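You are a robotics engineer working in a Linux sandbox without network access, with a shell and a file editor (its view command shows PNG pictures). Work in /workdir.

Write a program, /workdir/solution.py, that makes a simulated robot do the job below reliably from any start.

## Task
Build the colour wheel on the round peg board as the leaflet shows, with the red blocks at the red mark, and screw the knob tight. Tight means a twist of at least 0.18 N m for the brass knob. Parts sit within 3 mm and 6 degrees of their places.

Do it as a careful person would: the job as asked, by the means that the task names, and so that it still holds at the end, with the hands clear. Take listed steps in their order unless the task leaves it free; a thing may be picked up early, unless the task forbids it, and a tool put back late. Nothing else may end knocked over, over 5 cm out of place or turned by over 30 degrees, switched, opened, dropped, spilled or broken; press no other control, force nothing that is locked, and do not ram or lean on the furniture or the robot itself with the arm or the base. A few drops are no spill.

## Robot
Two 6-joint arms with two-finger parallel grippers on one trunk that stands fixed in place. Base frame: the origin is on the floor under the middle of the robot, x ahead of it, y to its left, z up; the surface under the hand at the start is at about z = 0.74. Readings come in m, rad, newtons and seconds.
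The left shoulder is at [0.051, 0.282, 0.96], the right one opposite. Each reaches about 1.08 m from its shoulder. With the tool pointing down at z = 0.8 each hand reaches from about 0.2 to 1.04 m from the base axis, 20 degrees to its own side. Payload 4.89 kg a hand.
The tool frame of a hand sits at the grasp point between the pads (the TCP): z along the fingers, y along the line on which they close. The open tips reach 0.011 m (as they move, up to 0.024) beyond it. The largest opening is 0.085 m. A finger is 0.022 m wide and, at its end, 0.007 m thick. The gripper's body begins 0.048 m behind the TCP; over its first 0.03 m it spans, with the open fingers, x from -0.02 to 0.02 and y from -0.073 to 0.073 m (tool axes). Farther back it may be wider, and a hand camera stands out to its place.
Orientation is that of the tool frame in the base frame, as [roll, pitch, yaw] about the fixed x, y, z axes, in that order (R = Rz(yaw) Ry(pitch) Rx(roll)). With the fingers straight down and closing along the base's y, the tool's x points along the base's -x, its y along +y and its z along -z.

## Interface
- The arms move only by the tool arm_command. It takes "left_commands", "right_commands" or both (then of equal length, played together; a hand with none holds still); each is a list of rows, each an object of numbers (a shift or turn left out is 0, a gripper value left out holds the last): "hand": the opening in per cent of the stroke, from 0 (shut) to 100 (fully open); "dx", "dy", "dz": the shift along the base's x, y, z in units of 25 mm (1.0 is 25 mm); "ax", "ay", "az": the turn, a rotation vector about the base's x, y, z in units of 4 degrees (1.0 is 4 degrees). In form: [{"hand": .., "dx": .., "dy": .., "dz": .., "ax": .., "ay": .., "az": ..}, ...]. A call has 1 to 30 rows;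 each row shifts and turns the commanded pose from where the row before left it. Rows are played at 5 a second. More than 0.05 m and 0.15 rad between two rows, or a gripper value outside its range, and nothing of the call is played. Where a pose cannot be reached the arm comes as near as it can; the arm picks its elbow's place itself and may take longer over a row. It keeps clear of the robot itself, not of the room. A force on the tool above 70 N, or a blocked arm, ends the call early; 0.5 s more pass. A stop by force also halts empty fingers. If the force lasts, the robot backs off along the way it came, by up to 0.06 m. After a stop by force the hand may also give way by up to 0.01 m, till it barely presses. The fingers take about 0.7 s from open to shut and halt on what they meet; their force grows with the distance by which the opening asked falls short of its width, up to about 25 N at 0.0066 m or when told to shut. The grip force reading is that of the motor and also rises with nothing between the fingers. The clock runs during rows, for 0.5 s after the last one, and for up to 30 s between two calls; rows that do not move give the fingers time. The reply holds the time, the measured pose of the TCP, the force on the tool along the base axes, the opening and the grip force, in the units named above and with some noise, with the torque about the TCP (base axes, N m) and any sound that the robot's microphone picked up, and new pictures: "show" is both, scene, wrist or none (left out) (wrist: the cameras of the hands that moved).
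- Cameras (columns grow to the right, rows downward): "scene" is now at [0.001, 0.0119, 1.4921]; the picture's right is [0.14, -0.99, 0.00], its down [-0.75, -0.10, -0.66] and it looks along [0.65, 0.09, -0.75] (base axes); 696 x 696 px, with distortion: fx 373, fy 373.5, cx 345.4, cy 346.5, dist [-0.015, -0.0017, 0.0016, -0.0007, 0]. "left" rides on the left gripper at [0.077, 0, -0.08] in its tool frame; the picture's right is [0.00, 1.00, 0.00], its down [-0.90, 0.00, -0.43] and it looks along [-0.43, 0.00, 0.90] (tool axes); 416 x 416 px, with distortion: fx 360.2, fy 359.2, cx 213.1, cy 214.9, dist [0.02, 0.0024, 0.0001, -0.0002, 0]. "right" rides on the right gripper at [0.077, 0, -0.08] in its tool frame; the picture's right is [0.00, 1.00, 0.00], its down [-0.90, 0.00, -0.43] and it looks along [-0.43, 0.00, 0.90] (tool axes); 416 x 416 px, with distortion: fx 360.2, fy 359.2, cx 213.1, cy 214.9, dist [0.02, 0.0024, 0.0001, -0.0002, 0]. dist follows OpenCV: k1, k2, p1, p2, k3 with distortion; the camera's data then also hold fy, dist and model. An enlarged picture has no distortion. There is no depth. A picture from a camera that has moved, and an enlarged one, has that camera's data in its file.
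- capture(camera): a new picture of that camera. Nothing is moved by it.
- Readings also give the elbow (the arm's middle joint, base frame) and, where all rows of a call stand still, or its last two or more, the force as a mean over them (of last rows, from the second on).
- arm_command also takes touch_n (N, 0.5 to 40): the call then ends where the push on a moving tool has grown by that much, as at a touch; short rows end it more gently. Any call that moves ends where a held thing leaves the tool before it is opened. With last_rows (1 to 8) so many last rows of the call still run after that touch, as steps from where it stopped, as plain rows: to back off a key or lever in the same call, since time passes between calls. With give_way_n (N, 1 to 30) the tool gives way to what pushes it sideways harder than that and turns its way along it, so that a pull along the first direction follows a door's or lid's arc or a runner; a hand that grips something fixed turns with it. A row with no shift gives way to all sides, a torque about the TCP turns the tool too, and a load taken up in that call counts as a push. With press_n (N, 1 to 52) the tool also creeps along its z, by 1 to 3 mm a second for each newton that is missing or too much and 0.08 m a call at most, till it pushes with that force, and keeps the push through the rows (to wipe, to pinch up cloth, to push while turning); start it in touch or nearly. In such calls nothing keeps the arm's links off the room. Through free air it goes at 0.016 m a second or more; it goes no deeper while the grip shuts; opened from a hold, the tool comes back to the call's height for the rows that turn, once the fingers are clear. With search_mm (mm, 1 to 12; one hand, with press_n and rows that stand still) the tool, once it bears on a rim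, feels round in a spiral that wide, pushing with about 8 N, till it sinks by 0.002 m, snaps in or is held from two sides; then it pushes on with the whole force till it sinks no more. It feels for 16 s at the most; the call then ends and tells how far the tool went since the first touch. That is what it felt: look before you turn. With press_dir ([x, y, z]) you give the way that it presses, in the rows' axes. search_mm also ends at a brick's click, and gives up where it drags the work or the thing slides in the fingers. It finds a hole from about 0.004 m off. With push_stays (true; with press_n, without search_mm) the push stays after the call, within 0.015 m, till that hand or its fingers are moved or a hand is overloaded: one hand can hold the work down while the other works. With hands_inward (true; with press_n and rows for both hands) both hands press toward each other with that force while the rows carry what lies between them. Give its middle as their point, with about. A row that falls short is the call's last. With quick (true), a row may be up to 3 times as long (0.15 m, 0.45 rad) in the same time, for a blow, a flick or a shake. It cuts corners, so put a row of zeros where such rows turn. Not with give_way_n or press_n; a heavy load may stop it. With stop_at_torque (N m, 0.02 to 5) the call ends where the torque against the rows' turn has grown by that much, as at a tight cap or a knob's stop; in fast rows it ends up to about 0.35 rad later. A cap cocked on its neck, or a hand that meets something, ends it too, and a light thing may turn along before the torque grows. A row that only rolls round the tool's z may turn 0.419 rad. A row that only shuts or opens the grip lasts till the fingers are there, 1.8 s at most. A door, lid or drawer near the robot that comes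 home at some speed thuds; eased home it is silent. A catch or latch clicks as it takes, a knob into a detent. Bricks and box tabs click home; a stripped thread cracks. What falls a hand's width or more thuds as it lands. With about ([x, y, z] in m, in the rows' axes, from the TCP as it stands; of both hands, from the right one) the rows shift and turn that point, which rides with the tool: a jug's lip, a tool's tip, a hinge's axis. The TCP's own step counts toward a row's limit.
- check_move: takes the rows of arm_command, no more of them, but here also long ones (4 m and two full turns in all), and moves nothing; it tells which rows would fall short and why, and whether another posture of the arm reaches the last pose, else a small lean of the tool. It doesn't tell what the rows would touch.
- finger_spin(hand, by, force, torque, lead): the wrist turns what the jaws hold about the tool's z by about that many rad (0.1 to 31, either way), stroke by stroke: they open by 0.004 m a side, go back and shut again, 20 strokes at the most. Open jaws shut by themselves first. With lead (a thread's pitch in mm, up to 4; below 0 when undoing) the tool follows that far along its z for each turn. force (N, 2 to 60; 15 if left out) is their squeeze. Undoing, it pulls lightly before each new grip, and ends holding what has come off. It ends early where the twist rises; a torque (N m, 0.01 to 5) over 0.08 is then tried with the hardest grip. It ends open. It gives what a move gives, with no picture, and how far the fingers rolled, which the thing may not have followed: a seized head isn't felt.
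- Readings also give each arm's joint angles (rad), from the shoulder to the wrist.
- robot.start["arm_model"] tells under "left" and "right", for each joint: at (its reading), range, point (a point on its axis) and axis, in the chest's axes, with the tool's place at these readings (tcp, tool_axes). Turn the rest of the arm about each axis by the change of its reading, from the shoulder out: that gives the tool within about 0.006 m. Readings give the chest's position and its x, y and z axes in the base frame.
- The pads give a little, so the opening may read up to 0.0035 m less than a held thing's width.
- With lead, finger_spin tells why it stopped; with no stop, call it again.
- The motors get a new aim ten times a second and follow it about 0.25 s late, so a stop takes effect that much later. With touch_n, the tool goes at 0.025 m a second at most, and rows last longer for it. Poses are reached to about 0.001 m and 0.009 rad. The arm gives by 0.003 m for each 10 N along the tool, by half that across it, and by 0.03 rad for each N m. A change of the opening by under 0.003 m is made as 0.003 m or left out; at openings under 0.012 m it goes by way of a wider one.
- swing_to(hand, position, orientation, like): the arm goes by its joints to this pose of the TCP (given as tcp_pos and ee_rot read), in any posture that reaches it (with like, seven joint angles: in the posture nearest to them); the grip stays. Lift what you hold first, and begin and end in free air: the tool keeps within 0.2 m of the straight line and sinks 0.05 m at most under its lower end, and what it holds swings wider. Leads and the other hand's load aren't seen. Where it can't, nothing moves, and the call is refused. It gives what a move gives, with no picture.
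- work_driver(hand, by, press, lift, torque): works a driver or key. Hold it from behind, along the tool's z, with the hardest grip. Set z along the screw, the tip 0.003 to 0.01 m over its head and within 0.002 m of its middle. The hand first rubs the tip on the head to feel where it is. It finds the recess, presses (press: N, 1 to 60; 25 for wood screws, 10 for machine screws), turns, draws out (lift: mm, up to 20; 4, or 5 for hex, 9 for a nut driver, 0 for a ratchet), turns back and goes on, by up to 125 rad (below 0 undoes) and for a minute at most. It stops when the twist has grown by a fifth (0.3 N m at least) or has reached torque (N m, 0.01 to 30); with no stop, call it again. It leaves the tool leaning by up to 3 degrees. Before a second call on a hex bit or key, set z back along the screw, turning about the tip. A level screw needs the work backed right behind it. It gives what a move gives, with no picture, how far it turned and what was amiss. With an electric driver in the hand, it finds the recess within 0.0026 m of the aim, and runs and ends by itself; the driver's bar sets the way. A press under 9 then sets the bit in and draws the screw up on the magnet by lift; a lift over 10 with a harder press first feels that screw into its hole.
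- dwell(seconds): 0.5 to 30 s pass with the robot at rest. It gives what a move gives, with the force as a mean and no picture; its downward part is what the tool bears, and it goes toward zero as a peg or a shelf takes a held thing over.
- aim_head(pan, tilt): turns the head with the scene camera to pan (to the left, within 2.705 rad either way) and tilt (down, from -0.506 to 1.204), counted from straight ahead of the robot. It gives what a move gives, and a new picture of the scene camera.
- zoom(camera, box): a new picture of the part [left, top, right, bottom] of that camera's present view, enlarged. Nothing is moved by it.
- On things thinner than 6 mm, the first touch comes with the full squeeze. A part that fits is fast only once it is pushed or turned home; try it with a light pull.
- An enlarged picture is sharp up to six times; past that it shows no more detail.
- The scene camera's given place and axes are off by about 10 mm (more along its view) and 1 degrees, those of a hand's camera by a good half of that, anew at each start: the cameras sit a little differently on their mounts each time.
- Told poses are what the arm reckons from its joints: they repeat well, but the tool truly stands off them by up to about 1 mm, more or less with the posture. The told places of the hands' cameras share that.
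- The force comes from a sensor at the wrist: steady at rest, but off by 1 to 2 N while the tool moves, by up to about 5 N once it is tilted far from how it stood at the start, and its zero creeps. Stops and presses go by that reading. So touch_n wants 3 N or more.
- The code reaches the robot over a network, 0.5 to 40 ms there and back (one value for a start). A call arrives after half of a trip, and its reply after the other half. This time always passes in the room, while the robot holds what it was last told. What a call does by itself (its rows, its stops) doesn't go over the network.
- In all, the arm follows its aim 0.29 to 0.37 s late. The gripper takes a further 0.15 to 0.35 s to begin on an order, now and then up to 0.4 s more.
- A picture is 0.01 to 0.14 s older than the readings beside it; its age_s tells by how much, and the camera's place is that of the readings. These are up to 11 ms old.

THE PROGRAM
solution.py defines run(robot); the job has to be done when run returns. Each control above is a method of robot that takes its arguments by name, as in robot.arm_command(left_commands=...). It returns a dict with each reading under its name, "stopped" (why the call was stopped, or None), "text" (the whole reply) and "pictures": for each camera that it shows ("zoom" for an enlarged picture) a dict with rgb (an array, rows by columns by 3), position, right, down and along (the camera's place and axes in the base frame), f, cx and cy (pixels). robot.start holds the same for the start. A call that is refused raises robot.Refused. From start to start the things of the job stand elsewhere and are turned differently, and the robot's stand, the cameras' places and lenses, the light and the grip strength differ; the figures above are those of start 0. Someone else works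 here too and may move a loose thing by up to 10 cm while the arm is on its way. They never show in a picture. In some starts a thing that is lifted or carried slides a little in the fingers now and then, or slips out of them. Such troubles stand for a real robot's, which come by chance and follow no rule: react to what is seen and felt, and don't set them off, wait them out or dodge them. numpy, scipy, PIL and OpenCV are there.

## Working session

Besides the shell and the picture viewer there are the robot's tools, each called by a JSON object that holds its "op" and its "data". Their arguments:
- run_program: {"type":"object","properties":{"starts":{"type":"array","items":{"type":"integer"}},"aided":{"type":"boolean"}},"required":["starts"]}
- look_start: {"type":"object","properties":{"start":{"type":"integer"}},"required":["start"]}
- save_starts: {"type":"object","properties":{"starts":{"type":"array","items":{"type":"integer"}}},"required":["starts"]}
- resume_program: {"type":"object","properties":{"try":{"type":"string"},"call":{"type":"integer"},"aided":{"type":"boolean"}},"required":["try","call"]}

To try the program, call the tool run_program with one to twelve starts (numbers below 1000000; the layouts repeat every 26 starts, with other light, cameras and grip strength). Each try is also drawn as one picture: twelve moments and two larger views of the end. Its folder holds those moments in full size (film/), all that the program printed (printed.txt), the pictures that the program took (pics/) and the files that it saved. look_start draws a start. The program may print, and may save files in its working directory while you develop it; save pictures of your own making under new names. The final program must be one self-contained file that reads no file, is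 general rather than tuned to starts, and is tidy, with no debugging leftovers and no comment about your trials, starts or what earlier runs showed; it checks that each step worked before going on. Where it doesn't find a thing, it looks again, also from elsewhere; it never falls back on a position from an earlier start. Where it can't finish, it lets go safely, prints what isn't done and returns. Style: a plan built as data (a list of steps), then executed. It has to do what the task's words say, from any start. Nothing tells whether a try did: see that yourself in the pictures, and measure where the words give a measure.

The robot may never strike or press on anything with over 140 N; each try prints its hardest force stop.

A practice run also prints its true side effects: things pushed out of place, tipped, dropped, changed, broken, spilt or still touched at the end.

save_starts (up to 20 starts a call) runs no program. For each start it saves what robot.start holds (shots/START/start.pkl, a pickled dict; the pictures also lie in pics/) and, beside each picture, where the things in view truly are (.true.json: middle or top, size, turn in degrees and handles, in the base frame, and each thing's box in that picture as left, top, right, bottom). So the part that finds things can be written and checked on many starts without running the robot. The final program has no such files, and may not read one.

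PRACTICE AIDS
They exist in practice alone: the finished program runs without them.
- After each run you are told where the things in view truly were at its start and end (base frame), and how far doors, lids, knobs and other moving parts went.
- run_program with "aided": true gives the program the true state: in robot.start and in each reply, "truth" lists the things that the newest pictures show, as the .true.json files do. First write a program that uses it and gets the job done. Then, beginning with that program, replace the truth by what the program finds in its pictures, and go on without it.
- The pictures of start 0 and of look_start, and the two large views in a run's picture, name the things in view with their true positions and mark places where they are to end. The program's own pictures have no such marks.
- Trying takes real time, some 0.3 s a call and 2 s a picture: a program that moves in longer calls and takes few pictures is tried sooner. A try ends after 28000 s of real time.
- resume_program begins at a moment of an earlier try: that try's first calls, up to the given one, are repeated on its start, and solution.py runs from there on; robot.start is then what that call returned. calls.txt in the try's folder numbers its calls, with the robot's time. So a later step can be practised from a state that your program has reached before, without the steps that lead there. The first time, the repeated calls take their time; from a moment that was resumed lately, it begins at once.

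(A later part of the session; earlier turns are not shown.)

```bash
cd /workdir/dev && cat p6_hand.py p7_plan.py
```

```text
# ---------------------------------------------------------------- arms and hands

STROKE = 85 * MM
ARM_LENGTH = 0.817
WRIST_LINK = 0.1
WRIST_OFFSET = 0.134
WRIST_RADIUS = 0.065
HAND_LENGTH = 0.242
ROLL_LIMIT = 2.9
TILT_LIMIT = 66 * DEG
FINGER = Solid(np.vstack([cuboid((-11, 0, -6), (11, 7, 0)), cuboid((-11, 0, -38), (11, 13, -6)),
                          cuboid((-14, 0, -70), (14, 31, -46))]))
KNUCKLE = Solid(cuboid((-20, 30, -80), (20, 56, -42)))


class Mishap(Exception):
    """A step did not go as planned, and is to be begun again."""


def fingertip(gap):
    """How far the fingers reach beyond the TCP at this opening."""
    return np.sqrt(0.0575 ** 2 - (gap / 2 - 0.0057) ** 2) - 0.033


def fingers(tool, gap):
    """The bodies that stand in front of a hand's camera."""
    return [(solid, tool @ flat(0, 0, fingertip(gap), side) @ pose((0, offset, 0)))
            for solid, offset in ((FINGER, gap / 2), (KNUCKLE, 0)) for side in (0, np.pi)]


def hand_boxes(gap):
    """The half of the hand on the tool's +y side, as pairs of low and high corners."""
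    y, z = gap / 2 / MM, fingertip(gap) / MM
    return MM * np.array([((-11, y, z - 6), (11, y + 7, z)),
                          ((-11, y, z - 38), (11, y + 13, z - 5)),
                          ((-14, y, z - 46), (14, y + 20, z - 38)),
                          ((-14, y, z - 75), (14, y + 31, z - 46)),
                          ((-20, 0, -100), (20, 0.3 * y + 60, -48)),
                          ((-57, 0, -250), (42, 42, -80)),
                          ((40, 0, -117), (100, 16, -82))])


def lowest(tools, gap):
    """The height of the hand's lowest point."""
    boxes, ups = hand_boxes(gap), tools[..., 2, :3]
    downhill = np.where((False, True, False), -abs(ups), ups)
    return (downhill @ boxes.mean(1).T - abs(ups) @ np.ptp(boxes, axis=1).T / 2).min(-1) + tools[..., 2, 3]


class Arm:
    """The build of one arm, with its elbow up and the middle link of its wrist pointing outward."""

    def __init__(self, side, start):
        self.side = side
        self.outward = 1 if side == "left" else -1
        chest = pose(start["chest position"], np.transpose(start["chest axes"]))
        self.shoulder = apply(chest, np.array(start["arm_model"][side]["point"][0]))

    def wrist(self, place, along):
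        """The places of the wrist's three joints, and the direction of its middle link."""
        offset = -self.outward * WRIST_OFFSET
        last = place - HAND_LENGTH * along
        x, y, _ = np.moveaxis(last - self.shoulder, -1, 0)
        across = heading(np.arctan2(y, x) - np.arcsin(offset / np.hypot(x, y)) + np.pi / 2)
        link = unit(np.cross(along, across))
        middle = last - WRIST_LINK * link
        return np.stack([middle - offset * across, middle, last]), link

    def roll(self, tools):
        link = self.wrist(tools[..., :3, 3], tools[..., :3, 2])[1]
        return np.arctan2((link * tools[..., :3, 1]).sum(-1), -(link * tools[..., :3, 0]).sum(-1))

    def slack(self, tools):
        """How much farther than to these poses the arm could stretch."""
        return ARM_LENGTH - norm(self.wrist(tools[..., :3, 3], tools[..., :3, 2])[0][0] - self.shoulder, axis=-1)

    def spare(self, tools):
        """As slack, but below zero where the wrist would pass a stop or come near to folding flat."""
        along = tools[..., :3, 2]
        joints = self.wrist(tools[..., :3, 3], along)[0]
        sideways = abs((unit(joints[1] - joints[0]) * along).sum(-1))
        free = (abs(self.roll(tools)) < ROLL_LIMIT) & (sideways < 0.8) & (-along[..., 2] > np.cos(TILT_LIMIT))
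        return np.where(free, self.slack(tools), -1.0)

    def within_reach(self, tools):
        """The poses, drawn toward the shoulder as far as need be."""
        tools = tools.copy()
        for _ in range(4):
            short = np.maximum(3 * MM - self.slack(tools), 0)
            tools[..., :2, 3] += short[..., None] * unit(self.shoulder[:2] - tools[..., :2, 3])
        return tools

    def line(self, a, b, pitch):
        """Poses on the straight way from a to b, without a; the last joint never passes its stop."""
        rolls = self.roll(a), self.roll(b)
        swing = np.hypot(rolls[1] - rolls[0], norm(b[:3, 2] - a[:3, 2]))
        count = int(np.ceil(max(norm(b[:3, 3] - a[:3, 3]), 0.3 * swing, MM) / pitch))
        shares = np.arange(1, count + 1)[:, None] / count
        place, along = (a[:3, k] + shares * (b[:3, k] - a[:3, k]) for k in (3, 2))
        along = unit(along)
        link = self.wrist(place, along)[1]
        roll = rolls[0] + shares * (rolls[1] - rolls[0])
        x = -link * np.cos(roll) - np.cross(along, link) * np.sin(roll)
        tools = np.tile(np.eye(4), (count, 1, 1))
        tools[:, :3] = np.stack([x, np.cross(along, x), along, place], -1)
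        return self.within_reach(tools)

    def clearance(self, tools, gap, cloud, level, load=None):
        """How near hand, wrist and load (a solid and its pose in the tool) come to the cloud or the table."""
        boxes = hand_boxes(gap)
        middles, halves = boxes.mean(1), (boxes[:, 1] - boxes[:, 0]) / 2
        least = 0.04
        for tool in tools:
            joints = self.wrist(tool[:3, 3], tool[:3, 2])[0]
            high = cloud[cloud[:, 2] > joints[:, 2].min() - WRIST_RADIUS - least]
            if len(high):
                least = min(least, cdist(joints, high).min() - WRIST_RADIUS)
            least = min(least, lowest(tool, gap) - level, joints[:, 2].min() - WRIST_RADIUS - level)
            if load:
                least = min(least, apply(tool @ load[1], load[0].corners)[:, 2].min() - level)
            near = (cloud - tool[:3, 3]) @ tool[:3, :3]
            near = near[(abs(near[:, 0] - 0.02) < 0.11) & (abs(near[:, 1]) < 0.1) & (near[:, 2] < 0.1)]
            if not len(near):
                continue
            if load:
                least = min(least, load[0].distance(apply(inv(load[1]), near)).min())
            near[:, 1] = abs(near[:, 1])
            out = abs(near[:, None] - middles) - halves
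            least = min(least, (norm(np.maximum(out, 0), axis=-1) + np.minimum(out.max(-1), 0)).min())
        return least


class Hand(Arm):
    """One arm of the robot with its gripper and its camera."""

    def __init__(self, side, robot, readings):
        super().__init__(side, robot.start)
        self.robot = robot
        self.readings = readings
        self.aim = self.tool
        self.mount = np.eye(4)
        self.white = 0j
        self.lens = inv(self.tool) @ View(robot.start["pictures"][side], self.mount).told
        self.home = pose((0.42, self.outward * 0.58, 1.1), pointing_down(np.pi / 2))
        self.part = None
        self.hold = None

    @property
    def tool(self):
        angles = self.readings[f"{self.side}_ee_rot"]
        return pose(self.readings[f"{self.side}_tcp_pos"], Rotation.from_euler("xyz", angles).as_matrix())

    @property
    def gap(self):
        return self.readings[f"{self.side}_finger_gap"]

    @property
    def twist(self):
        return self.readings[f"{self.side}_torque"][2]

    @property
    def load(self):
        return self.part and (self.part.kind.solid, self.hold)

    def call(self, control, **arguments):
        try:
            reply = getattr(self.robot, control)(**arguments)
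        except self.robot.Refused as refusal:
            raise Mishap(f"{control} was refused: {refusal}") from refusal
        self.readings.update(reply)
        return reply

    def follow(self, tools, gap=None, **options):
        """Plays a row for each pose, and tells why the arm stopped early, if it did."""
        rows = []
        for a, b in zip([self.aim, *tools], tools):
            steps = (*(b[:3, 3] - a[:3, 3]) / (25 * MM), *rotvec(b @ inv(a)) / (4 * DEG))
            rows.append({key: round(float(step), 5) for key, step in zip(("dx", "dy", "dz", "ax", "ay", "az"), steps)})
        if gap is not None:
            rows[0]["hand"] = float(min(100 * gap / STROKE, 100))
        stopped = None
        for first in range(0, len(rows), 30):
            stopped = self.call("arm_command", **{f"{self.side}_commands": rows[first:first + 30]}, **options)["stopped"]
            if stopped:
                break
        self.aim = self.tool if stopped else tools[-1]
        return stopped

    def glide(self, *corners, gap=None):
        """Goes through free air, more gently with a load, and comes to rest at each corner."""
        legs = [self.line(a, b, 0.035 if self.part else 0.07) for a, b in zip([self.aim, *corners], corners)]
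        stopped = self.follow([tool for leg in legs for tool in (*leg, leg[-1])], gap, quick=True)
        if stopped:
            raise Mishap(stopped)
        # Rows count from the commanded pose, which is never told, so aim is drawn toward the readings.
        miss = inv(self.aim) @ self.tool
        share = 0.4 if norm(miss[:3, 3]) < 1.5 * MM else 1.0
        self.aim = self.aim @ nudge(share * np.r_[miss[:3, 3], rotvec(miss)])
        if norm(miss[:3, 3]) > 10 * MM:
            raise Mishap(f"the {self.side} arm falls short")

    def feel(self, *corners, force=7.0, pitch=4 * MM):
        """Goes slowly along the corners, and tells why it stopped early, if it did."""
        legs = [self.line(a, b, pitch) for a, b in zip([self.aim, *corners], corners)]
        return self.follow(np.concatenate(legs), touch_n=force)

    def search(self):
        """Feels round in a spiral, pressing down, till what is held sinks in."""
        self.follow([self.aim] * 2, press_n=9, search_mm=3, press_dir=[0, 0, -1])
        self.aim = self.tool

    def set_gap(self, gap):
        self.follow([self.aim], gap)

    def look(self):
        picture = self.call("capture", camera=self.side)["pictures"][self.side]
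        return View(picture, self.mount, fingers(self.tool, self.gap), self.white)


def pointing_down(yaw, lean=0.0):
    """The tool's axes for closing along the heading yaw; a lean above zero lifts the camera."""
    return turn((yaw - np.pi / 2) * UP) @ np.diag([-1.0, 1.0, -1.0]) @ turn((0, lean, 0))


# ---------------------------------------------------------------- choosing grips and ways

LEANS = np.array([0, 15, -15, 25, -25, 35, -35, 45, -45]) * DEG
OPEN_TO_TAKE = 11 * MM
OPEN_TO_LEAVE = 6 * MM
APPROACH = 30 * MM
LOOK_BACK = 85 * MM
LIFT = 20 * MM
SPARE = 6 * MM


@dataclass(eq=False)
class Grip:
    tool: np.ndarray    # in the part's frame
    width: float
    cost: float = 0.0


@dataclass
class Move:
    hand: Hand
    grip: Grip
    target: np.ndarray
    cost: float


def pinch(middle, yaw, lean, gap, floor, top):
    """The tool pose whose pads bear about the middle, between the heights floor and top."""
    axes = pointing_down(yaw, lean)
    pad = (np.mgrid[-11:12, 0:1, -36:1].reshape(3, -1).T * MM + fingertip(gap) * UP) @ axes.T
    lift = floor - pad[:, 2].min()
    bearing = pad[pad[:, 2] + lift < top]
    return pose((*(middle - (bearing.min(0) + bearing.max(0)) / 2)[:2], lift), axes)


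def grips_of(kind, leans=LEANS, askew=False):
    """Grips on two opposite faces; askew adds those on a block's end and the corner across from it."""
    if kind.is_round:
        yaws = np.arange(0, 360, 15)
    else:
        yaws = np.array([0, 180, 67.5, 247.5, 112.5, 292.5][:6 if askew else 2])
    grips = []
    for yaw in yaws * DEG:
        axis, corners = heading(yaw), kind.solid.corners
        spans = corners @ axis
        middle = (spans.min() + spans.max()) / 2 * axis
        on_corner = not kind.is_round and abs(axis[1]) > 0.1
        if on_corner:
            corner = corners[np.argmax(spans * np.sign(axis[0]) + 0.01 * corners[:, 0])]
            middle += corner - (corner @ axis) * axis
        for lean in leans:
            tool = pinch(middle, yaw, lean, np.ptp(spans), kind.floor, kind.height)
            grips.append(Grip(tool, np.ptp(spans), (lean / 0.5) ** 2 - min(lean, 0) + 3 * on_corner))
    return grips


@cache
def grips_all_round(kind):
    """Grips from every side, for a part that lies anyhow."""
    solid, upright = kind.solid, grips_of(kind, askew=True)
    grips = upright + [Grip(kind.flip @ grip.tool, grip.width, grip.cost) for grip in upright]
    pads = np.mgrid[-1:2:2, -10:11:2, -33:0:2].reshape(3, -1).T[:, (1, 0, 2)]
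    for axis in (UP, -UP, *ring(1, 0, 12 if kind.is_round else 2)):
        width = np.ptp(solid.corners @ axis)
        for swing in np.arange(0, 360, 15) * DEG:
            axes = laid(axis).T @ turn((-np.pi / 2, 0, 0)) @ turn((0, swing, 0))
            breadth = np.ptp(solid.corners @ axes[:, 0])
            for aside, depth in product((0, -0.22, 0.22), (-6 * MM, 0, 6 * MM, 12 * MM)):
                tips = pose(solid.middle, axes) @ pose((aside * breadth, 0, depth))
                bearing = solid.distance(apply(tips, pads * (MM, width / 2, MM))) < 0.3 * MM
                count = bearing.reshape(2, -1).sum(1).min()
                if count >= 10:
                    grips.append(Grip(backed(tips, fingertip(width)), width, 30 / count + 2 * abs(aside)))
    return grips


@cache
def releases(kind):
    """The axes with which a part may be let go, and their costs.

    It may be tipped as long as it still falls on the face that is meant; a
    face costs more the more often the part has to be turned again from it.
    """
    tips = [angle * DEG * heading(way) for angle in (15, 30, 45) for way in np.arange(16) * np.pi / 8]
    found = []
    for face, tip in product(kind.faces[:1] if kind.is_bored else kind.faces, [np.zeros(3), *tips]):
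        further = turn(tip + 10 * DEG * unit(tip)) @ laid(face)
        if kind.solid.falls_on(-further[2]) @ face > 0.96:
            regrips = 1 + face[2] + 0.5 * (not kind.is_round and abs(face[0]) > 0.9)
            found.append((turn(tip) @ laid(face), 12 * regrips + 5 * norm(tip)))
    return [np.array(column) for column in zip(*found)]


def lets_go(tools, gap, level):
    """At which poses the hand can open over the table, with neither finger under the part."""
    steep_enough = tools[:, 2, 2] < -np.cos(TILT_LIMIT)
    return steep_enough & (abs(tools[:, 2, 1]) < 0.42) & (lowest(tools, gap) > level + MM)


def spun(frame, kind):
    """The pose; for a round part, all its turns about its axis."""
    return frame @ np.array([flat(0, 0, 0, yaw * DEG) for yaw in range(0, 360, 15 if kind.is_round else 360)])


def rise_of(part):
    """From how high over its seat a part is lowered."""
    return (POST_HEIGHT - part.seat[2, 3] if part.kind.is_round else part.kind.height) + 6 * MM


def reach_cost(hand, tools, rise):
    """Grows as the arm nears its full stretch or the hand lies flat; infinite where it cannot work at the pose."""
    spare = np.minimum(hand.spare(raised(tools, rise)), hand.spare(backed(tools, APPROACH)))
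    steep = 10 * np.maximum(tools[..., 2, 2] + 0.7, 0)
    return np.where(spare > SPARE, np.maximum(1 - spare / 0.04, 0) * 2 + steep, np.inf)


@cache
def seat_grips(kind):
    """Beside the post the hand has to lean, and over the knob it has to stand upright."""
    return grips_of(kind, {PALE: LEANS[5:], KNOB: LEANS[:1]}.get(kind, LEANS))


class Planner:
    """Plans one part's moves while everything else stays where it is."""

    def __init__(self, world, hands, part, bold=False):
        self.world, self.hands, self.part = world, hands, part
        self.cloud = world.cloud(part, bold)
        self.known = {}

    def crowding(self, hand, tool, gap):
        """Grows as the open hand nears other things on its way in or out; infinite where it would touch."""
        key = (hand.side, tool.round(4).tobytes(), gap)
            tools = [backed(tool, distance) for distance in (0, 0.01, APPROACH, LOOK_BACK)]
            room = hand.clearance(tools, min(gap, STROKE), self.cloud, self.world.level)
            self.known[key] = np.inf if room < 0.8 * MM else 3 * max(1 - room / (6 * MM), 0) ** 2

    def best(self, start, targets, grips, rise, costs=0.0, hands=None, accept=None):
        """The cheapest move from the start, or from the hand if there is none, to one of the targets."""
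        hands = hands or self.hands
        holds = np.array([grip.tool for grip in grips])
        puts = targets[:, None] @ holds
        # After a failure, chance has a say, so that the same grip is not tried again and again.
        failures = self.part.failures if self.part else 0
        whims = np.random.default_rng(failures).uniform(0, failures, len(grips))
        table = []
        for hand in hands:
            picks = hand.tool if start is None else start @ holds
            cost = np.reshape(costs, (-1, 1)) + whims + [grip.cost for grip in grips] + reach_cost(hand, puts, rise)
            cost += 0.3 * abs(hand.roll(puts) - hand.roll(picks)) + 0.1 * abs(hand.roll(picks) - hand.roll(hand.tool))
            table.append(cost + (0 if start is None else reach_cost(hand, picks, LIFT)) + (hand.side == "right"))
        table = np.array(table)
        choice, least, budget = None, np.inf, len(self.known) + 1500
        for h, t, g in zip(*np.unravel_index(np.argsort(table, axis=None), table.shape)):
            hand, grip, cost = hands[h], grips[g], table[h, t, g]
            if cost >= least or len(self.known) > budget:
                break
            if start is not None:
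                cost += self.crowding(hand, start @ grip.tool, grip.width + OPEN_TO_TAKE)
            if cost < least:
                cost += self.crowding(hand, puts[t, g], grip.width + OPEN_TO_LEAVE)
            if cost < least and (accept is None or accept(targets[t])):
                choice, least = Move(hand, grip, targets[t], cost), cost
        return choice

    def to_seat(self, start):
        part = self.part
        return self.best(start, spun(self.world.board @ part.seat, part.kind), seat_grips(part.kind), rise_of(part))

    def spots(self, near, keep_out, elbow_room):
        """Points on the bare table with room for the part, and what it costs to take it there."""
        bare = self.world.bare[::2]
        room = cKDTree(np.vstack([self.cloud, keep_out])[:, :2]).query(bare[:, :2])[0] - self.part.kind.solid.radius
        inland = cKDTree(self.world.bare).query_ball_point(bare, 0.055, return_length=True) > 38
        stretch = np.min([norm(bare - hand.shoulder, axis=1) for hand in self.hands], 0)
        costs = 5 * norm(bare - near[:3, 3], axis=1) + 40 * np.maximum(elbow_room - room, 0)
        usable = (room > 12 * MM) & inland & (stretch < 0.95)
        return bare[usable], costs[usable], stretch[usable]

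    def to_handy_spot(self, keep_out):
        """A move to a spot from which the part can go straight to its seat."""
        part = self.part
        points, costs, _ = self.spots(part.frame, keep_out, 0.03)
        yaws = np.arange(0, 360, 360 if part.kind.is_round else 30) * DEG
        spots = np.array([flat(*point, yaw) for point in points for yaw in yaws]).reshape(-1, 4, 4)
        grips = seat_grips(part.kind)
        holds = np.array([grip.tool for grip in grips])
        seats = spun(self.world.board @ part.seat, part.kind)[:, None] @ holds
        costs = np.repeat(costs, len(yaws)) + np.min(
            [reach_cost(hand, spots[:, None] @ holds, LIFT) + [grip.cost for grip in grips]
             + reach_cost(hand, seats, rise_of(part)).min(0) for hand in self.hands], axis=(0, 2))
        order = np.argsort(costs)[:60 if part.kind.is_round else 900]
        targets, costs = spots[order], costs[order]
        if part.kind.is_round:
            targets = np.reshape([spun(spot, part.kind)[::2] for spot in targets], (-1, 4, 4))
            costs = np.repeat(costs, 12)
        return self.best(part.frame, targets, grips_of(part.kind, askew=True), LIFT, costs,
                         accept=cache_by_pose(self.to_seat))

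    def to_open_spot(self, keep_out, holder=None):
        """A move to an open spot that leaves the part upright, or as few turns from it as can be."""
        part, level = self.part, self.world.level
        start, hands = (None, [holder]) if holder else (part.frame, self.hands)
        grips = [Grip(inv(holder.hold), holder.gap)] if holder else self.open_grips()
        points, costs, stretch = self.spots(holder.tool if holder else start, keep_out, 0.07)
        costs += 15 * np.maximum(stretch - 0.72, 0)
        chosen = scattered(points, costs, 0.05)[:10]
        if not grips or not chosen:
            return None
        axes, prices = releases(part.kind)
        rests = part.kind.solid.posed(np.zeros(3), axes, level)
        clear = np.array([lets_go(rests @ grip.tool, grip.width + OPEN_TO_LEAVE, level) for grip in grips])
        places = np.array([flat(x, y, 0, yaw) for x, y, _ in points[chosen] for yaw in np.arange(12) * 30 * DEG])
        costs = np.repeat(costs[chosen] - costs.min(), 12)
        moves = []
        for k in np.argsort(prices):
            if any(move.cost < prices[k] + 2 for move in moves):
                break
            if clear[:, k].any():
                usable = [grip for grip, is_clear in zip(grips, clear[:, k]) if is_clear]
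                moves += filter(None, [self.best(start, places @ rests[k], usable, LIFT, costs + prices[k], hands)])
        return min(moves, key=lambda move: move.cost, default=None)

    def open_grips(self):
        """The grips with which a hand can get at the part as it lies."""
        grips = grips_all_round(self.part.kind)
        tools = self.part.frame @ np.array([grip.tool for grip in grips])
        reached = np.array([np.isfinite(reach_cost(hand, tools, LIFT)) for hand in self.hands]).T
        return [grip for grip, tool, by in zip(grips, tools, reached)
                if any(can and self.crowding(hand, tool, grip.width + OPEN_TO_TAKE) < np.inf
                       for hand, can in zip(self.hands, by))]

    def from_hand(self, hand, targets, rise):
        """The best of the targets for the part as the hand now holds it."""
        return self.best(None, targets, [Grip(inv(hand.hold), hand.gap)], rise, hands=[hand])


def scattered(points, costs, distance):
    """The indices of the cheapest points, leaving out those near a cheaper one."""
    chosen = []
    for index in np.argsort(costs):
        if not chosen or norm(points[chosen] - points[index], axis=1).min() > distance:
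            chosen.append(index)
    return chosen


def cache_by_pose(function):
    known = {}

    def cached(frame):
        key = frame.tobytes()
        if key not in known:
            known[key] = function(frame)
        return known[key]
    return cached


def route(world, hand, goal, gap):
    """The corners of the lowest way to the goal that stays clear of everything."""
    start, cloud = hand.aim, world.cloud()

    def room(tools):
        return hand.clearance(tools, max(gap, hand.gap), cloud, world.level, hand.load)

    wanted = min(0.014, room([start]) - MM, room([goal]) - MM)
    best, most = None, -np.inf
    for height in world.level + np.array([0, 0.075, 0.1, 0.125, 0.15, 0.18, 0.22, 0.28, 0.36]):
        tops = [hand.within_reach(raised(end, height - end[2, 3])) for end in (start, goal) if height > end[2, 3] + MM]
        corners = [*tops, goal]
        found = room(np.concatenate([hand.line(a, b, 0.012) for a, b in zip([start, *corners], corners)]))
        if found >= wanted:
            return corners
        if found > most:
            best, most = corners, found
    return best


def viewpoint(world, hand, point, distance, roll=None, slant=0.0, bearing=None):
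    """A free tool pose whose camera looks at the point with about this roll, slant and bearing; or None."""
    roll = hand.roll(hand.tool) if roll is None else roll
    tilts = [angle * heading(way) for angle in (15, 25, 35, 48) for way in np.arange(0, 360, 20) * DEG]
    cameras = np.array([pose(point, turn(tilt * DEG) @ pointing_down(yaw)) @ pose(-distance * UP)
                        for tilt in [np.zeros(3), *tilts] for yaw in np.arange(0, 360, 20) * DEG])
    tools, sights = cameras @ inv(hand.lens), cameras[:, :3, 2]
    if bearing is None:
        costs = 3 * abs(np.arccos(-sights[:, 2].clip(-1, 1)) - slant)
    else:
        costs = 8 * norm(sights - np.sin(slant) * heading(bearing) + np.cos(slant) * UP, axis=1)
    costs += (abs(hand.roll(tools) - roll) + 2 * np.arccos(-tools[:, 2, 2].clip(-1, 1)) ** 2
              + np.where(hand.spare(tools) > 0.015, 0, np.inf))
    cloud = world.cloud()
    for index in np.argsort(costs)[:min(150, np.isfinite(costs).sum())]:
        if hand.clearance([tools[index]], STROKE, cloud, world.level, hand.load) > 0.02:
            return tools[index]
    return None


def board_shift(world, hands, origin):
    """The cheapest shift of the board that brings all empty seats within reach, and the parts in its way."""
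    works = [raised(world.board @ part.seat @ np.array([grip.tool for grip in seat_grips(part.kind)]), rise_of(part))
             for part in world.parts if not part.seated or part.kind is KNOB]

    def spare(shifts):
        moves = np.array([pose(shift) for shift in shifts])[:, None]
        return np.min([np.max([hand.spare(moves @ tools) for hand in hands], axis=(0, 2)) for tools in works], axis=0)

    if spare([np.zeros(3)]) > 1.3 * SPARE:
        return np.zeros(3), []
    shifts = level_grid((-0.14, -0.14), (0.141, 0.141), 0, 0.007).reshape(-1, 3)
    ends = world.board[:2, 3] + shifts[:, :2]
    costs = norm(shifts, axis=1) + 3 * np.maximum(norm(ends - origin[:2, 3], axis=1) - 0.04, 0)
    costs[spare(shifts) < 3 * SPARE] = np.inf

    def in_the_way(points):
        tree = cKDTree(points[:, :2])
        return np.minimum(tree.query(ends)[0], tree.query((ends + world.board[:2, 3]) / 2)[0]) < BOARD_RADIUS + 6 * MM

    blocked = {part: in_the_way(apply(part.frame, part.kind.solid.skin)) for part in world.loose()}
    costs += 0.03 * sum(blocked.values()) + (in_the_way(world.clutter) if len(world.clutter) else 0)
    best = np.argmin(costs)
    return shifts[best] if costs[best] < 1 else None, [part for part in blocked if blocked[part][best]]


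def to_post(world, hands, shift):
    """A move that grips the post, over all that is on it, and shifts the board by it."""
    stack = [part.seat[2, 3] + part.kind.height for part in world.seated()]
    floor = max([45 * MM, *stack]) + 3 * MM
    grips = [Grip(pinch(np.zeros(3), yaw, lean, 8 * MM, floor, POST_HEIGHT), 8 * MM, abs(lean) + abs(np.cross(heading(yaw), unit(shift))[2]))
             for yaw in np.arange(0, 360, 15) * DEG for lean in LEANS[:5]]
    return Planner(world, hands, None).best(world.board, shifted(world.board, shift)[None], grips, LIFT)
```

```bash
cd /workdir/dev && cat p8_build.py
```

```text
# ---------------------------------------------------------------- the steps

TRIES = 12
LOOK_UP = 25 * MM
# Distance and slant of the pictures in each round of a search over the table.
SEARCH_VIEWS = ((0.33, 0.2), (0.26, 0.5), (0.2, 0.1))
# Roll, distance and slant of the pictures from which a hand camera's true place is found.
CALIBRATION_VIEWS = ((0, 0.32, 0.2), (-1.1, 0.24, 0.3), (-2.2, 0.28, 0.1), (-0.4, 0.24, 0.8),
                     (0, 0.21, 0.1), (1.1, 0.24, 0.4), (2.2, 0.28, 0.1))
THREAD_PITCH = 1.25
TIGHT = 0.18
NOWHERE = np.zeros((0, 3))


class Unfinished(Exception):
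    """The job cannot go on."""


class Builder:
    def __init__(self, robot):
        self.robot = robot
        self.world = World()
        readings = dict(robot.start)
        self.hands = [Hand(side, robot, readings) for side in ("left", "right")]
        self.origin = None

    # ------------------------------------------------------------ getting about

    def travel(self, hand, goal, gap=None):
        for other in self.hands:
            if other is not hand and apart(other.aim, other.home) > 0.02:
                other.glide(*route(self.world, other, other.home, other.gap))
        hand.glide(*route(self.world, hand, goal, gap or 0), gap=gap)

    def stand_clear(self):
        for hand in self.hands:
            if apart(hand.aim, hand.home) > 0.02:
                hand.glide(*([hand.home] if self.world.board is None else route(self.world, hand, hand.home, hand.gap)))

    def look_at(self, hand, point, distance, roll=None, slant=0.0, bearing=None):
        """A picture of the point from the hand's camera, or None if it cannot get there."""
        tool = viewpoint(self.world, hand, point, distance, roll, slant, bearing)
        if tool is None:
            return None
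        self.travel(hand, tool, None if hand.part else STROKE)
        return hand.look()

    def look_around(self, point):
        """Slanted pictures of the point from three sides."""
        hand = self.nearer_hand(point)
        ahead = np.arctan2(*(point - hand.shoulder)[1::-1])
        views = [self.look_at(hand, point, 0.22, slant=0.6, bearing=ahead + side) for side in (-2.0, 0, 2.0)]
        return [view for view in views if view]

    def nearer_hand(self, point):
        return min(self.hands, key=lambda hand: norm(point - hand.shoulder) - 0.08 * (apart(hand.aim, hand.home) > 0.02))

    def head_view(self, point, span=None):
        """A picture from the head of the table about the point, enlarged to the span if one is given."""
        x, y, z = point - self.robot.start["pictures"]["scene"]["position"]
        reply = self.robot.aim_head(pan=float(np.arctan2(y, x)), tilt=float(np.arctan2(-z, np.hypot(x, y))))
        view = View(reply["pictures"]["scene"], np.eye(4))
        if span:
            half = min(view.focal[0] * span / 2 / norm((x, y, z)), 0.48 * len(view.rgb))
            box = [round(float(v)) for v in (*(view.centre - half), *(view.centre + half))]
            view = View(self.robot.zoom(camera="scene", box=box)["pictures"]["zoom"], np.eye(4))
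        view.white = white_of(view, level_grid(point - (0.15, 0.4, 0), point + (0.15, 0.4, 0), point[2], 0.01).reshape(-1, 3))
        return view

    # ------------------------------------------------------------ finding things

    def locate_board(self):
        """Finds the board roughly with the head."""
        world = self.world
        self.stand_clear()
        for x, y in ((0.85, 0), (0.85, 0.35), (0.85, -0.35), (0.65, 0)):
            view = self.head_view(np.array([x, y, world.level]), span=1.3)
            board = find_board(view, world.level + BOARD_HEIGHT, world.seated())
            if board is not None:
                world.board = board
                return
        raise Mishap("the board is not to be seen")

    def chart_table(self):
        """Charts what stands about, after lining the head's camera up with all that is known."""
        world = self.world
        self.stand_clear()
        view = self.head_view(world.board[:3, 3] - BOARD_HEIGHT * UP, span=1.3)
        seen = find_board(view, world.board[2, 3], world.seated())
        camera = view.told if seen is None else shifted(view.told, (world.board - seen)[:3, 3])
        edges = np.concatenate([moved_edges(world.board, RIM_AND_MARK)]
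                               + [moved_edges(part.frame, part.kind.solid.edges[::2]) for part in world.loose()])
        fit_edges([(view, edges, ())], lambda values: [(camera @ nudge(values), np.eye(4))],
                  [0.01, 0.01, 0.02] + [DEG] * 3, (22, 16, 10, 6, 3, 2))
        world.chart(view)

    def calibrate(self, side):
        """Finds the true place of a hand's camera, and of the board, from pictures of the board."""
        world = self.world
        hand = next(hand for hand in self.hands if hand.side == side)
        views = [self.look_at(hand, world.board[:3, 3], distance, roll, slant)
                 for roll, distance, slant in CALIBRATION_VIEWS]
        found = world.calibrate([view for view in views if view], level_known=self.origin is not None)
        if found is None:
            self.locate_board()
            raise Mishap(f"the {side} camera's pictures of the board do not agree")
        hand.mount, hand.white = found
        if self.origin is None:
            self.origin, world.level = world.board, world.board[2, 3] - BOARD_HEIGHT

    def sweep(self, near, distance, slant):
        """Pictures of the table, one after another and outward from a point."""
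        world = self.world
        y = world.board[1, 3]
        grid = level_grid((0.67, y - 0.57), (1.06, y + 0.58), world.level, 0.19).reshape(-1, 3)
        points = [point for point in (near, *grid) if norm((world.top - point)[:, :2], axis=1).min() < 0.07]
        for point in sorted(points, key=lambda point: norm((point - near) * (0.6, 1, 0))):
            view = self.look_at(self.nearer_hand(point), point, distance, slant=slant)
            if view:
                world.observe(view)
                yield view

    def survey(self):
        """Looks over the table until all parts have been seen."""
        world = self.world
        for distance, slant in SEARCH_VIEWS:
            for view in self.sweep(np.array([0.6, 1.0, world.level]), distance, slant):
                for part in world.lost():
                    world.discover(view, part)
                if not world.lost():
                    return self.chart_table()
            self.chart_table()

    def seek(self, part):
        """Looks for a part that has been moved or has fallen, and finds how it lies."""
        world = self.world
        near = (*(world.board[:2, 3] if part.last_seen is None else part.last_seen[:2]), world.level)
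        for distance, slant in SEARCH_VIEWS:
            ruled_out = []
            for view in self.sweep(np.array(near), distance, slant):
                spot = world.glimpse(view, part, ruled_out)
                if spot is None:
                    continue
                ruled_out.append(spot)
                views = self.look_around(spot)
                if views:
                    world.identify([view, *views], part, spot)
                for close in views:
                    world.observe(close, but=part)
                if part not in world.lost():
                    return
        raise Unfinished(f"the {part.name} is not to be found")

    def take_stock(self):
        """Makes sure that the hands are empty and that the place of every part is known."""
        self.empty_hands()
        while self.world.lost():
            self.seek(self.world.lost()[0])
        if self.world.uncharted:
            self.chart_table()

    def refind_board(self, hand):
        """Finds the board from high above after it has left its place."""
        world = self.world
        for slant in (0.2, 0.6):
            view = self.look_at(hand, world.board[:3, 3], 0.38, slant=slant)
            if view and hand.part:
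                view.screens.append((hand.part.kind.solid, hand.tool @ hand.hold))
            guess = view and find_board(view, world.board[2, 3], world.seated())
            if guess is not None:
                world.board = guess
                if world.track_board(view, reaches=(12, 8, 4, 2, 1.5)):
                    return
        raise Mishap("the board is not where it was")

    # ------------------------------------------------------------ taking and leaving

    def take(self, part, move):
        hand, grip, world = move.hand, move.grip, self.world
        planned = part.frame
        self.travel(hand, hand.within_reach(backed(planned @ grip.tool, LOOK_BACK)), grip.width + OPEN_TO_TAKE)
        view = hand.look()
        fit = confirm([view], part, planned, world.bodies(part), (12, 7, 4, 2, 1.5))
        world.observe(view, but=part)
        if not fit or part.strays(fit.frame, planned) > 6 * MM:
            part.lose(planned)
            raise Mishap(f"the {part.name} is not where it was")
        part.frame = fit.frame
        tool = part.frame @ grip.tool
        hand.glide(backed(tool, APPROACH))
        stopped = hand.feel(tool, pitch=5 * MM)
        if not stopped:
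            hand.set_gap(0)
        if stopped or abs(hand.gap - grip.width) > 4 * MM:
            self.leave(hand, grip.width + OPEN_TO_TAKE)
            part.lose(fit.frame)
            part.failures += 1
            raise Mishap(f"the fingers did not get round the {part.name}")
        hand.part, hand.hold, part.frame = part, inv(hand.tool) @ fit.frame, None
        hand.hold[1, 3] = inv(grip.tool)[1, 3]
        on_post = apart(fit.frame, world.board) < 10 * MM
        hand.glide(hand.within_reach(raised(hand.aim, rise_of(part) if on_post else LIFT)))

    def withdraw(self, hand):
        hand.glide(backed(hand.aim, APPROACH), hand.within_reach(backed(hand.aim, LOOK_BACK)))

    def leave(self, hand, gap):
        hand.part = None
        hand.set_gap(gap)
        self.withdraw(hand)

    def carry(self, hand, target, rise):
        """Brings the held part over the target, and sees how it now sits in the fingers.

        Returns the picture, or None if the part cannot be made out in it.
        """
        self.travel(hand, hand.within_reach(raised(target @ inv(hand.hold), rise + LOOK_UP)))
        view, tool, solid = hand.look(), hand.tool, hand.part.kind.solid
        frame = find_held(view, solid, tool @ hand.hold, tool @ pose((fingertip(hand.gap) - 5 * MM) * UP))
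        if frame is None:
            return None
        hand.hold = inv(tool) @ frame
        view.screens.append((solid, frame))
        return view

    def set_down(self, hand, target):
        part, world, hold = hand.part, self.world, hand.hold
        view = self.carry(hand, target, LIFT)
        if part.strays(hand.hold, hold) > 3 * MM:
            raise Mishap(f"the {part.name} has slid in the fingers")
        tool = target @ inv(hand.hold)
        hand.glide(raised(tool, 10 * MM if view else LIFT))
        hand.feel(tool, pitch=2.5 * MM)
        part.frame = target
        if not view or tilt_of(target) > DEG or hand.tool[2, 3] > tool[2, 3] + 3 * MM:
            part.lose(target)
        self.leave(hand, hand.gap + OPEN_TO_LEAVE)
        world.observe(hand.look())

    def over_seat(self, hand):
        """The pose in its seat to which the held part can go."""
        part, margin = hand.part, 2.5 * MM
        seats = spun(raised(self.world.board @ part.seat, margin), part.kind)
        move = Planner(self.world, self.hands, part).from_hand(hand, seats, rise_of(part) - 2 * margin)
        if move is None:
            raise Mishap(f"the {part.name} cannot go to its seat as it is held")
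        return raised(move.target, -margin)

    def insert(self, hand, target):
        """Lowers the held part toward its seat, and tells whether it went in."""
        part, rise = hand.part, rise_of(hand.part)
        view = self.carry(hand, target, rise)
        if not view:
            raise Mishap(f"the {part.name} sits askew in the fingers")
        if not self.world.track_board(view, but=part):
            self.refind_board(hand)
            return False
        target = self.over_seat(hand)
        tool = target @ inv(hand.hold)
        aside = np.zeros(3) if part.kind.is_round else 2 * MM * target[:3, 0]
        neck = raised(tool, rise - 3 * MM if part.kind.is_round else part.kind.floor + 1.5 * MM)
        hand.glide(shifted(raised(tool, rise), aside))
        hand.feel(shifted(neck, aside), neck, tool, force=10, pitch=3.5 * MM)
        home = tool[2, 3] + 3 * MM
        if hand.tool[2, 3] > home:
            hand.search()
        if hand.tool[2, 3] > home:
            hand.glide(raised(hand.aim, rise + tool[2, 3] - hand.aim[2, 3]))
            return False
        return True

    def put_in(self, hand, target):
        part = hand.part
        for _ in range(3):
            if self.insert(hand, target):
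                break
            target = self.over_seat(hand)
        else:
            part.failures += 1
            raise Mishap(f"the {part.name} does not go in")
        part.seated = True
        self.leave(hand, part.kind.width + OPEN_TO_LEAVE)
        self.check_seat(hand, part)

    def is_seated(self, hand, part):
        """Whether the part is seen in its seat: from where the hand is, or else from all around."""
        world, view = self.world, hand.look()
        if not world.track_board(view, but=part):
            self.refind_board(hand)
        elif world.in_seat([view], part):
            return True
        return world.in_seat(self.look_around(part.middle(world.board @ part.seat)), part)

    def check_seat(self, hand, part):
        if not self.is_seated(hand, part):
            part.lose(self.world.board @ part.seat)
            raise Mishap(f"the {part.name} is not in its seat")

    def screw_tight(self, name):
        """Spins the knob down its thread, and then turns it until it takes the twist that is asked for."""
        world, knob = self.world, self.world.named(name)
        self.fit(name)
        move = Planner(world, self.hands, knob).to_seat(world.board @ knob.seat)
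        if move is None:
            raise Unfinished(f"no hand can get at the {name}")
        hand = move.hand
        self.travel(hand, hand.within_reach(backed(move.target @ move.grip.tool, LOOK_BACK)), KNOB.width + OPEN_TO_TAKE)
        self.check_seat(hand, knob)
        tool = self.world.board @ knob.seat @ move.grip.tool
        hand.glide(backed(tool, APPROACH))
        is_tight = not hand.feel(tool) and self.spin_down(hand, tool[2, 3] - THREAD_LENGTH - 4 * MM)
        self.withdraw(hand)
        if not is_tight:
            raise Mishap(f"the {name} did not get tight")
        knob.seat = raised(knob.seat, -THREAD_LENGTH)
        if not self.is_seated(hand, knob):
            raise Unfinished(f"the {name} is tight, but not down on the discs")

    def spin_down(self, hand, deepest):
        """Spins the knob, no deeper than given, and tells whether it got tight."""
        for _ in range(6):
            left = 2 * np.pi * (hand.tool[2, 3] - deepest) / (THREAD_PITCH * MM)
            if left < 1:
                break
            reply = hand.call("finger_spin", hand=hand.side, by=min(left, 31), force=12, torque=0.07, lead=THREAD_PITCH)
            hand.aim = hand.tool
            if reply["stopped"] and self.tighten(hand) >= 1.1 * TIGHT:
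                return True
        return False

    def tighten(self, hand):
        """Turns the knob slowly with the hardest grip, and tells the greatest twist that it took."""
        hand.glide(hand.aim @ flat(0, 0, 0, -1.5 - hand.roll(hand.aim)))
        rest = hand.twist
        hand.set_gap(0)
        most = 0.0
        for _ in range(30):
            hand.follow([hand.aim @ flat(0, 0, 0, 3 * DEG)])
            most = max(most, hand.twist - rest)
            if most > 1.4 * TIGHT:
                break
        hand.set_gap(KNOB.width + OPEN_TO_TAKE)
        return most

    def draw_board(self):
        """Draws the board by its post to where the arms reach all of its empty seats."""
        world = self.world
        for _ in range(6):
            self.take_stock()
            shift, in_the_way = board_shift(world, self.hands, self.origin)
            if shift is None:
                raise Unfinished("the board is out of reach")
            if not shift.any():
                return
            if in_the_way:
                self.put_aside(in_the_way[0], apply(shifted(world.board, shift), BOARD.skin))
            else:
                self.pull_post(shift)

    def pull_post(self, shift):
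        world = self.world
        move = to_post(world, self.hands, shift)
        if move is None:
            raise Unfinished("no hand can get at the post")
        hand, grip = move.hand, move.grip
        self.travel(hand, hand.within_reach(backed(world.board @ grip.tool, LOOK_BACK)), grip.width + 2 * OPEN_TO_TAKE)
        if not world.track_board(hand.look()):
            return self.refind_board(hand)
        tool = world.board @ grip.tool
        hand.glide(backed(tool, APPROACH))
        if not hand.feel(tool, pitch=5 * MM):
            hand.set_gap(0)
            hand.feel(shifted(tool, shift), force=25, pitch=4 * MM)
            world.board = shifted(world.board, (hand.tool - tool)[:3, 3] * (1, 1, 0))
        self.leave(hand, grip.width + 2 * OPEN_TO_TAKE)
        if not world.track_board(hand.look(), reaches=(10, 6, 3, 2, 1.5)):
            self.refind_board(hand)

    def put_aside(self, part, keep_out=NOWHERE):
        """Takes a part to a better spot; where no hand can get at it, a neighbour goes first."""
        world = self.world
        crowd = sorted((other for other in world.loose() if apart(other.frame, part.frame) < 0.12),
                       key=lambda other: apart(other.frame, part.frame))
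        for other, bold in [(other, False) for other in crowd[:4]] + [(part, True)]:
            planner = Planner(world, self.hands, other, bold)
            move = planner.to_handy_spot(keep_out) or planner.to_open_spot(keep_out)
            if move:
                self.take(other, move)
                return self.set_down(move.hand, move.target)
            keep_out = np.vstack([keep_out, part.frame[:3, 3] + ring(0.08, 0)])
        raise Unfinished(f"no hand can get at the {part.name}")

    def empty_hands(self):
        """Sets down what the hands still hold, and marks as lost what has slipped out of them."""
        for hand in self.hands:
            part = hand.part
            if part and hand.gap < 5 * MM:
                part.lose(hand.tool @ hand.hold)
                hand.part = None
            elif part:
                move = Planner(self.world, self.hands, part).to_open_spot(NOWHERE, holder=hand)
                if move is None:
                    raise Unfinished(f"there is no room to set down the {part.name}")
                self.set_down(hand, move.target)

    def fit(self, name):
        """Brings a part to its seat, by way of the table where it has to be turned or handed over."""
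        world, part = self.world, self.world.named(name)
        for _ in range(TRIES):
            self.draw_board()
            if part.seated:
                return
            strays = [other for other in world.loose() if apart(other.frame, world.board) < BOARD_RADIUS and other is not part]
            move = None if strays else Planner(world, self.hands, part).to_seat(part.frame)
            if move:
                self.take(part, move)
                return self.put_in(move.hand, move.target)
            self.put_aside(strays[0] if strays else part)
        raise Unfinished(f"the {name} cannot be brought to its seat")

    def give_up(self):
        """Lets go of everything, as gently as it can, and takes the hands away."""
        with suppress(Mishap, Unfinished):
            self.empty_hands()
        for hand in self.hands:
            with suppress(Mishap):
                if hand.part:
                    hand.feel(pose((*hand.aim[:2, 3], self.world.level), hand.aim[:3, :3]), force=5)
                self.leave(hand, max(hand.gap + OPEN_TO_LEAVE, 20 * MM))
        with suppress(Mishap):
            self.stand_clear()


PLAN = [
    ("find the board", Builder.locate_board),
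    ("chart the table", Builder.chart_table),
    ("calibrate the left camera", Builder.calibrate, "left"),
    ("chart the table anew", Builder.chart_table),
    ("calibrate the right camera", Builder.calibrate, "right"),
    ("find the parts", Builder.survey),
    *((f"fit the {part.name}", Builder.fit, part.name) for part in kit()),
    ("screw the knob tight", Builder.screw_tight, "brass knob"),
    ("stand clear", Builder.stand_clear),
]


def perform(builder, title, step, *arguments):
    """Does one step of the plan, and begins it again after a mishap."""
    for _ in range(TRIES):
        try:
            return step(builder, *arguments)
        except Mishap as mishap:
            print(f"{title}: {mishap}")
    raise Unfinished("it went wrong too often")


def run(robot):
    builder = Builder(robot)
    for index, row in enumerate(PLAN):
        try:
            perform(builder, *row)
        except Exception as reason:
            builder.give_up()
            print(f"Stopped: {reason}. Not done: " + "; ".join(title for title, *_ in PLAN[index:]))
            return
    print("The wheel is built and the knob is tight.")
```

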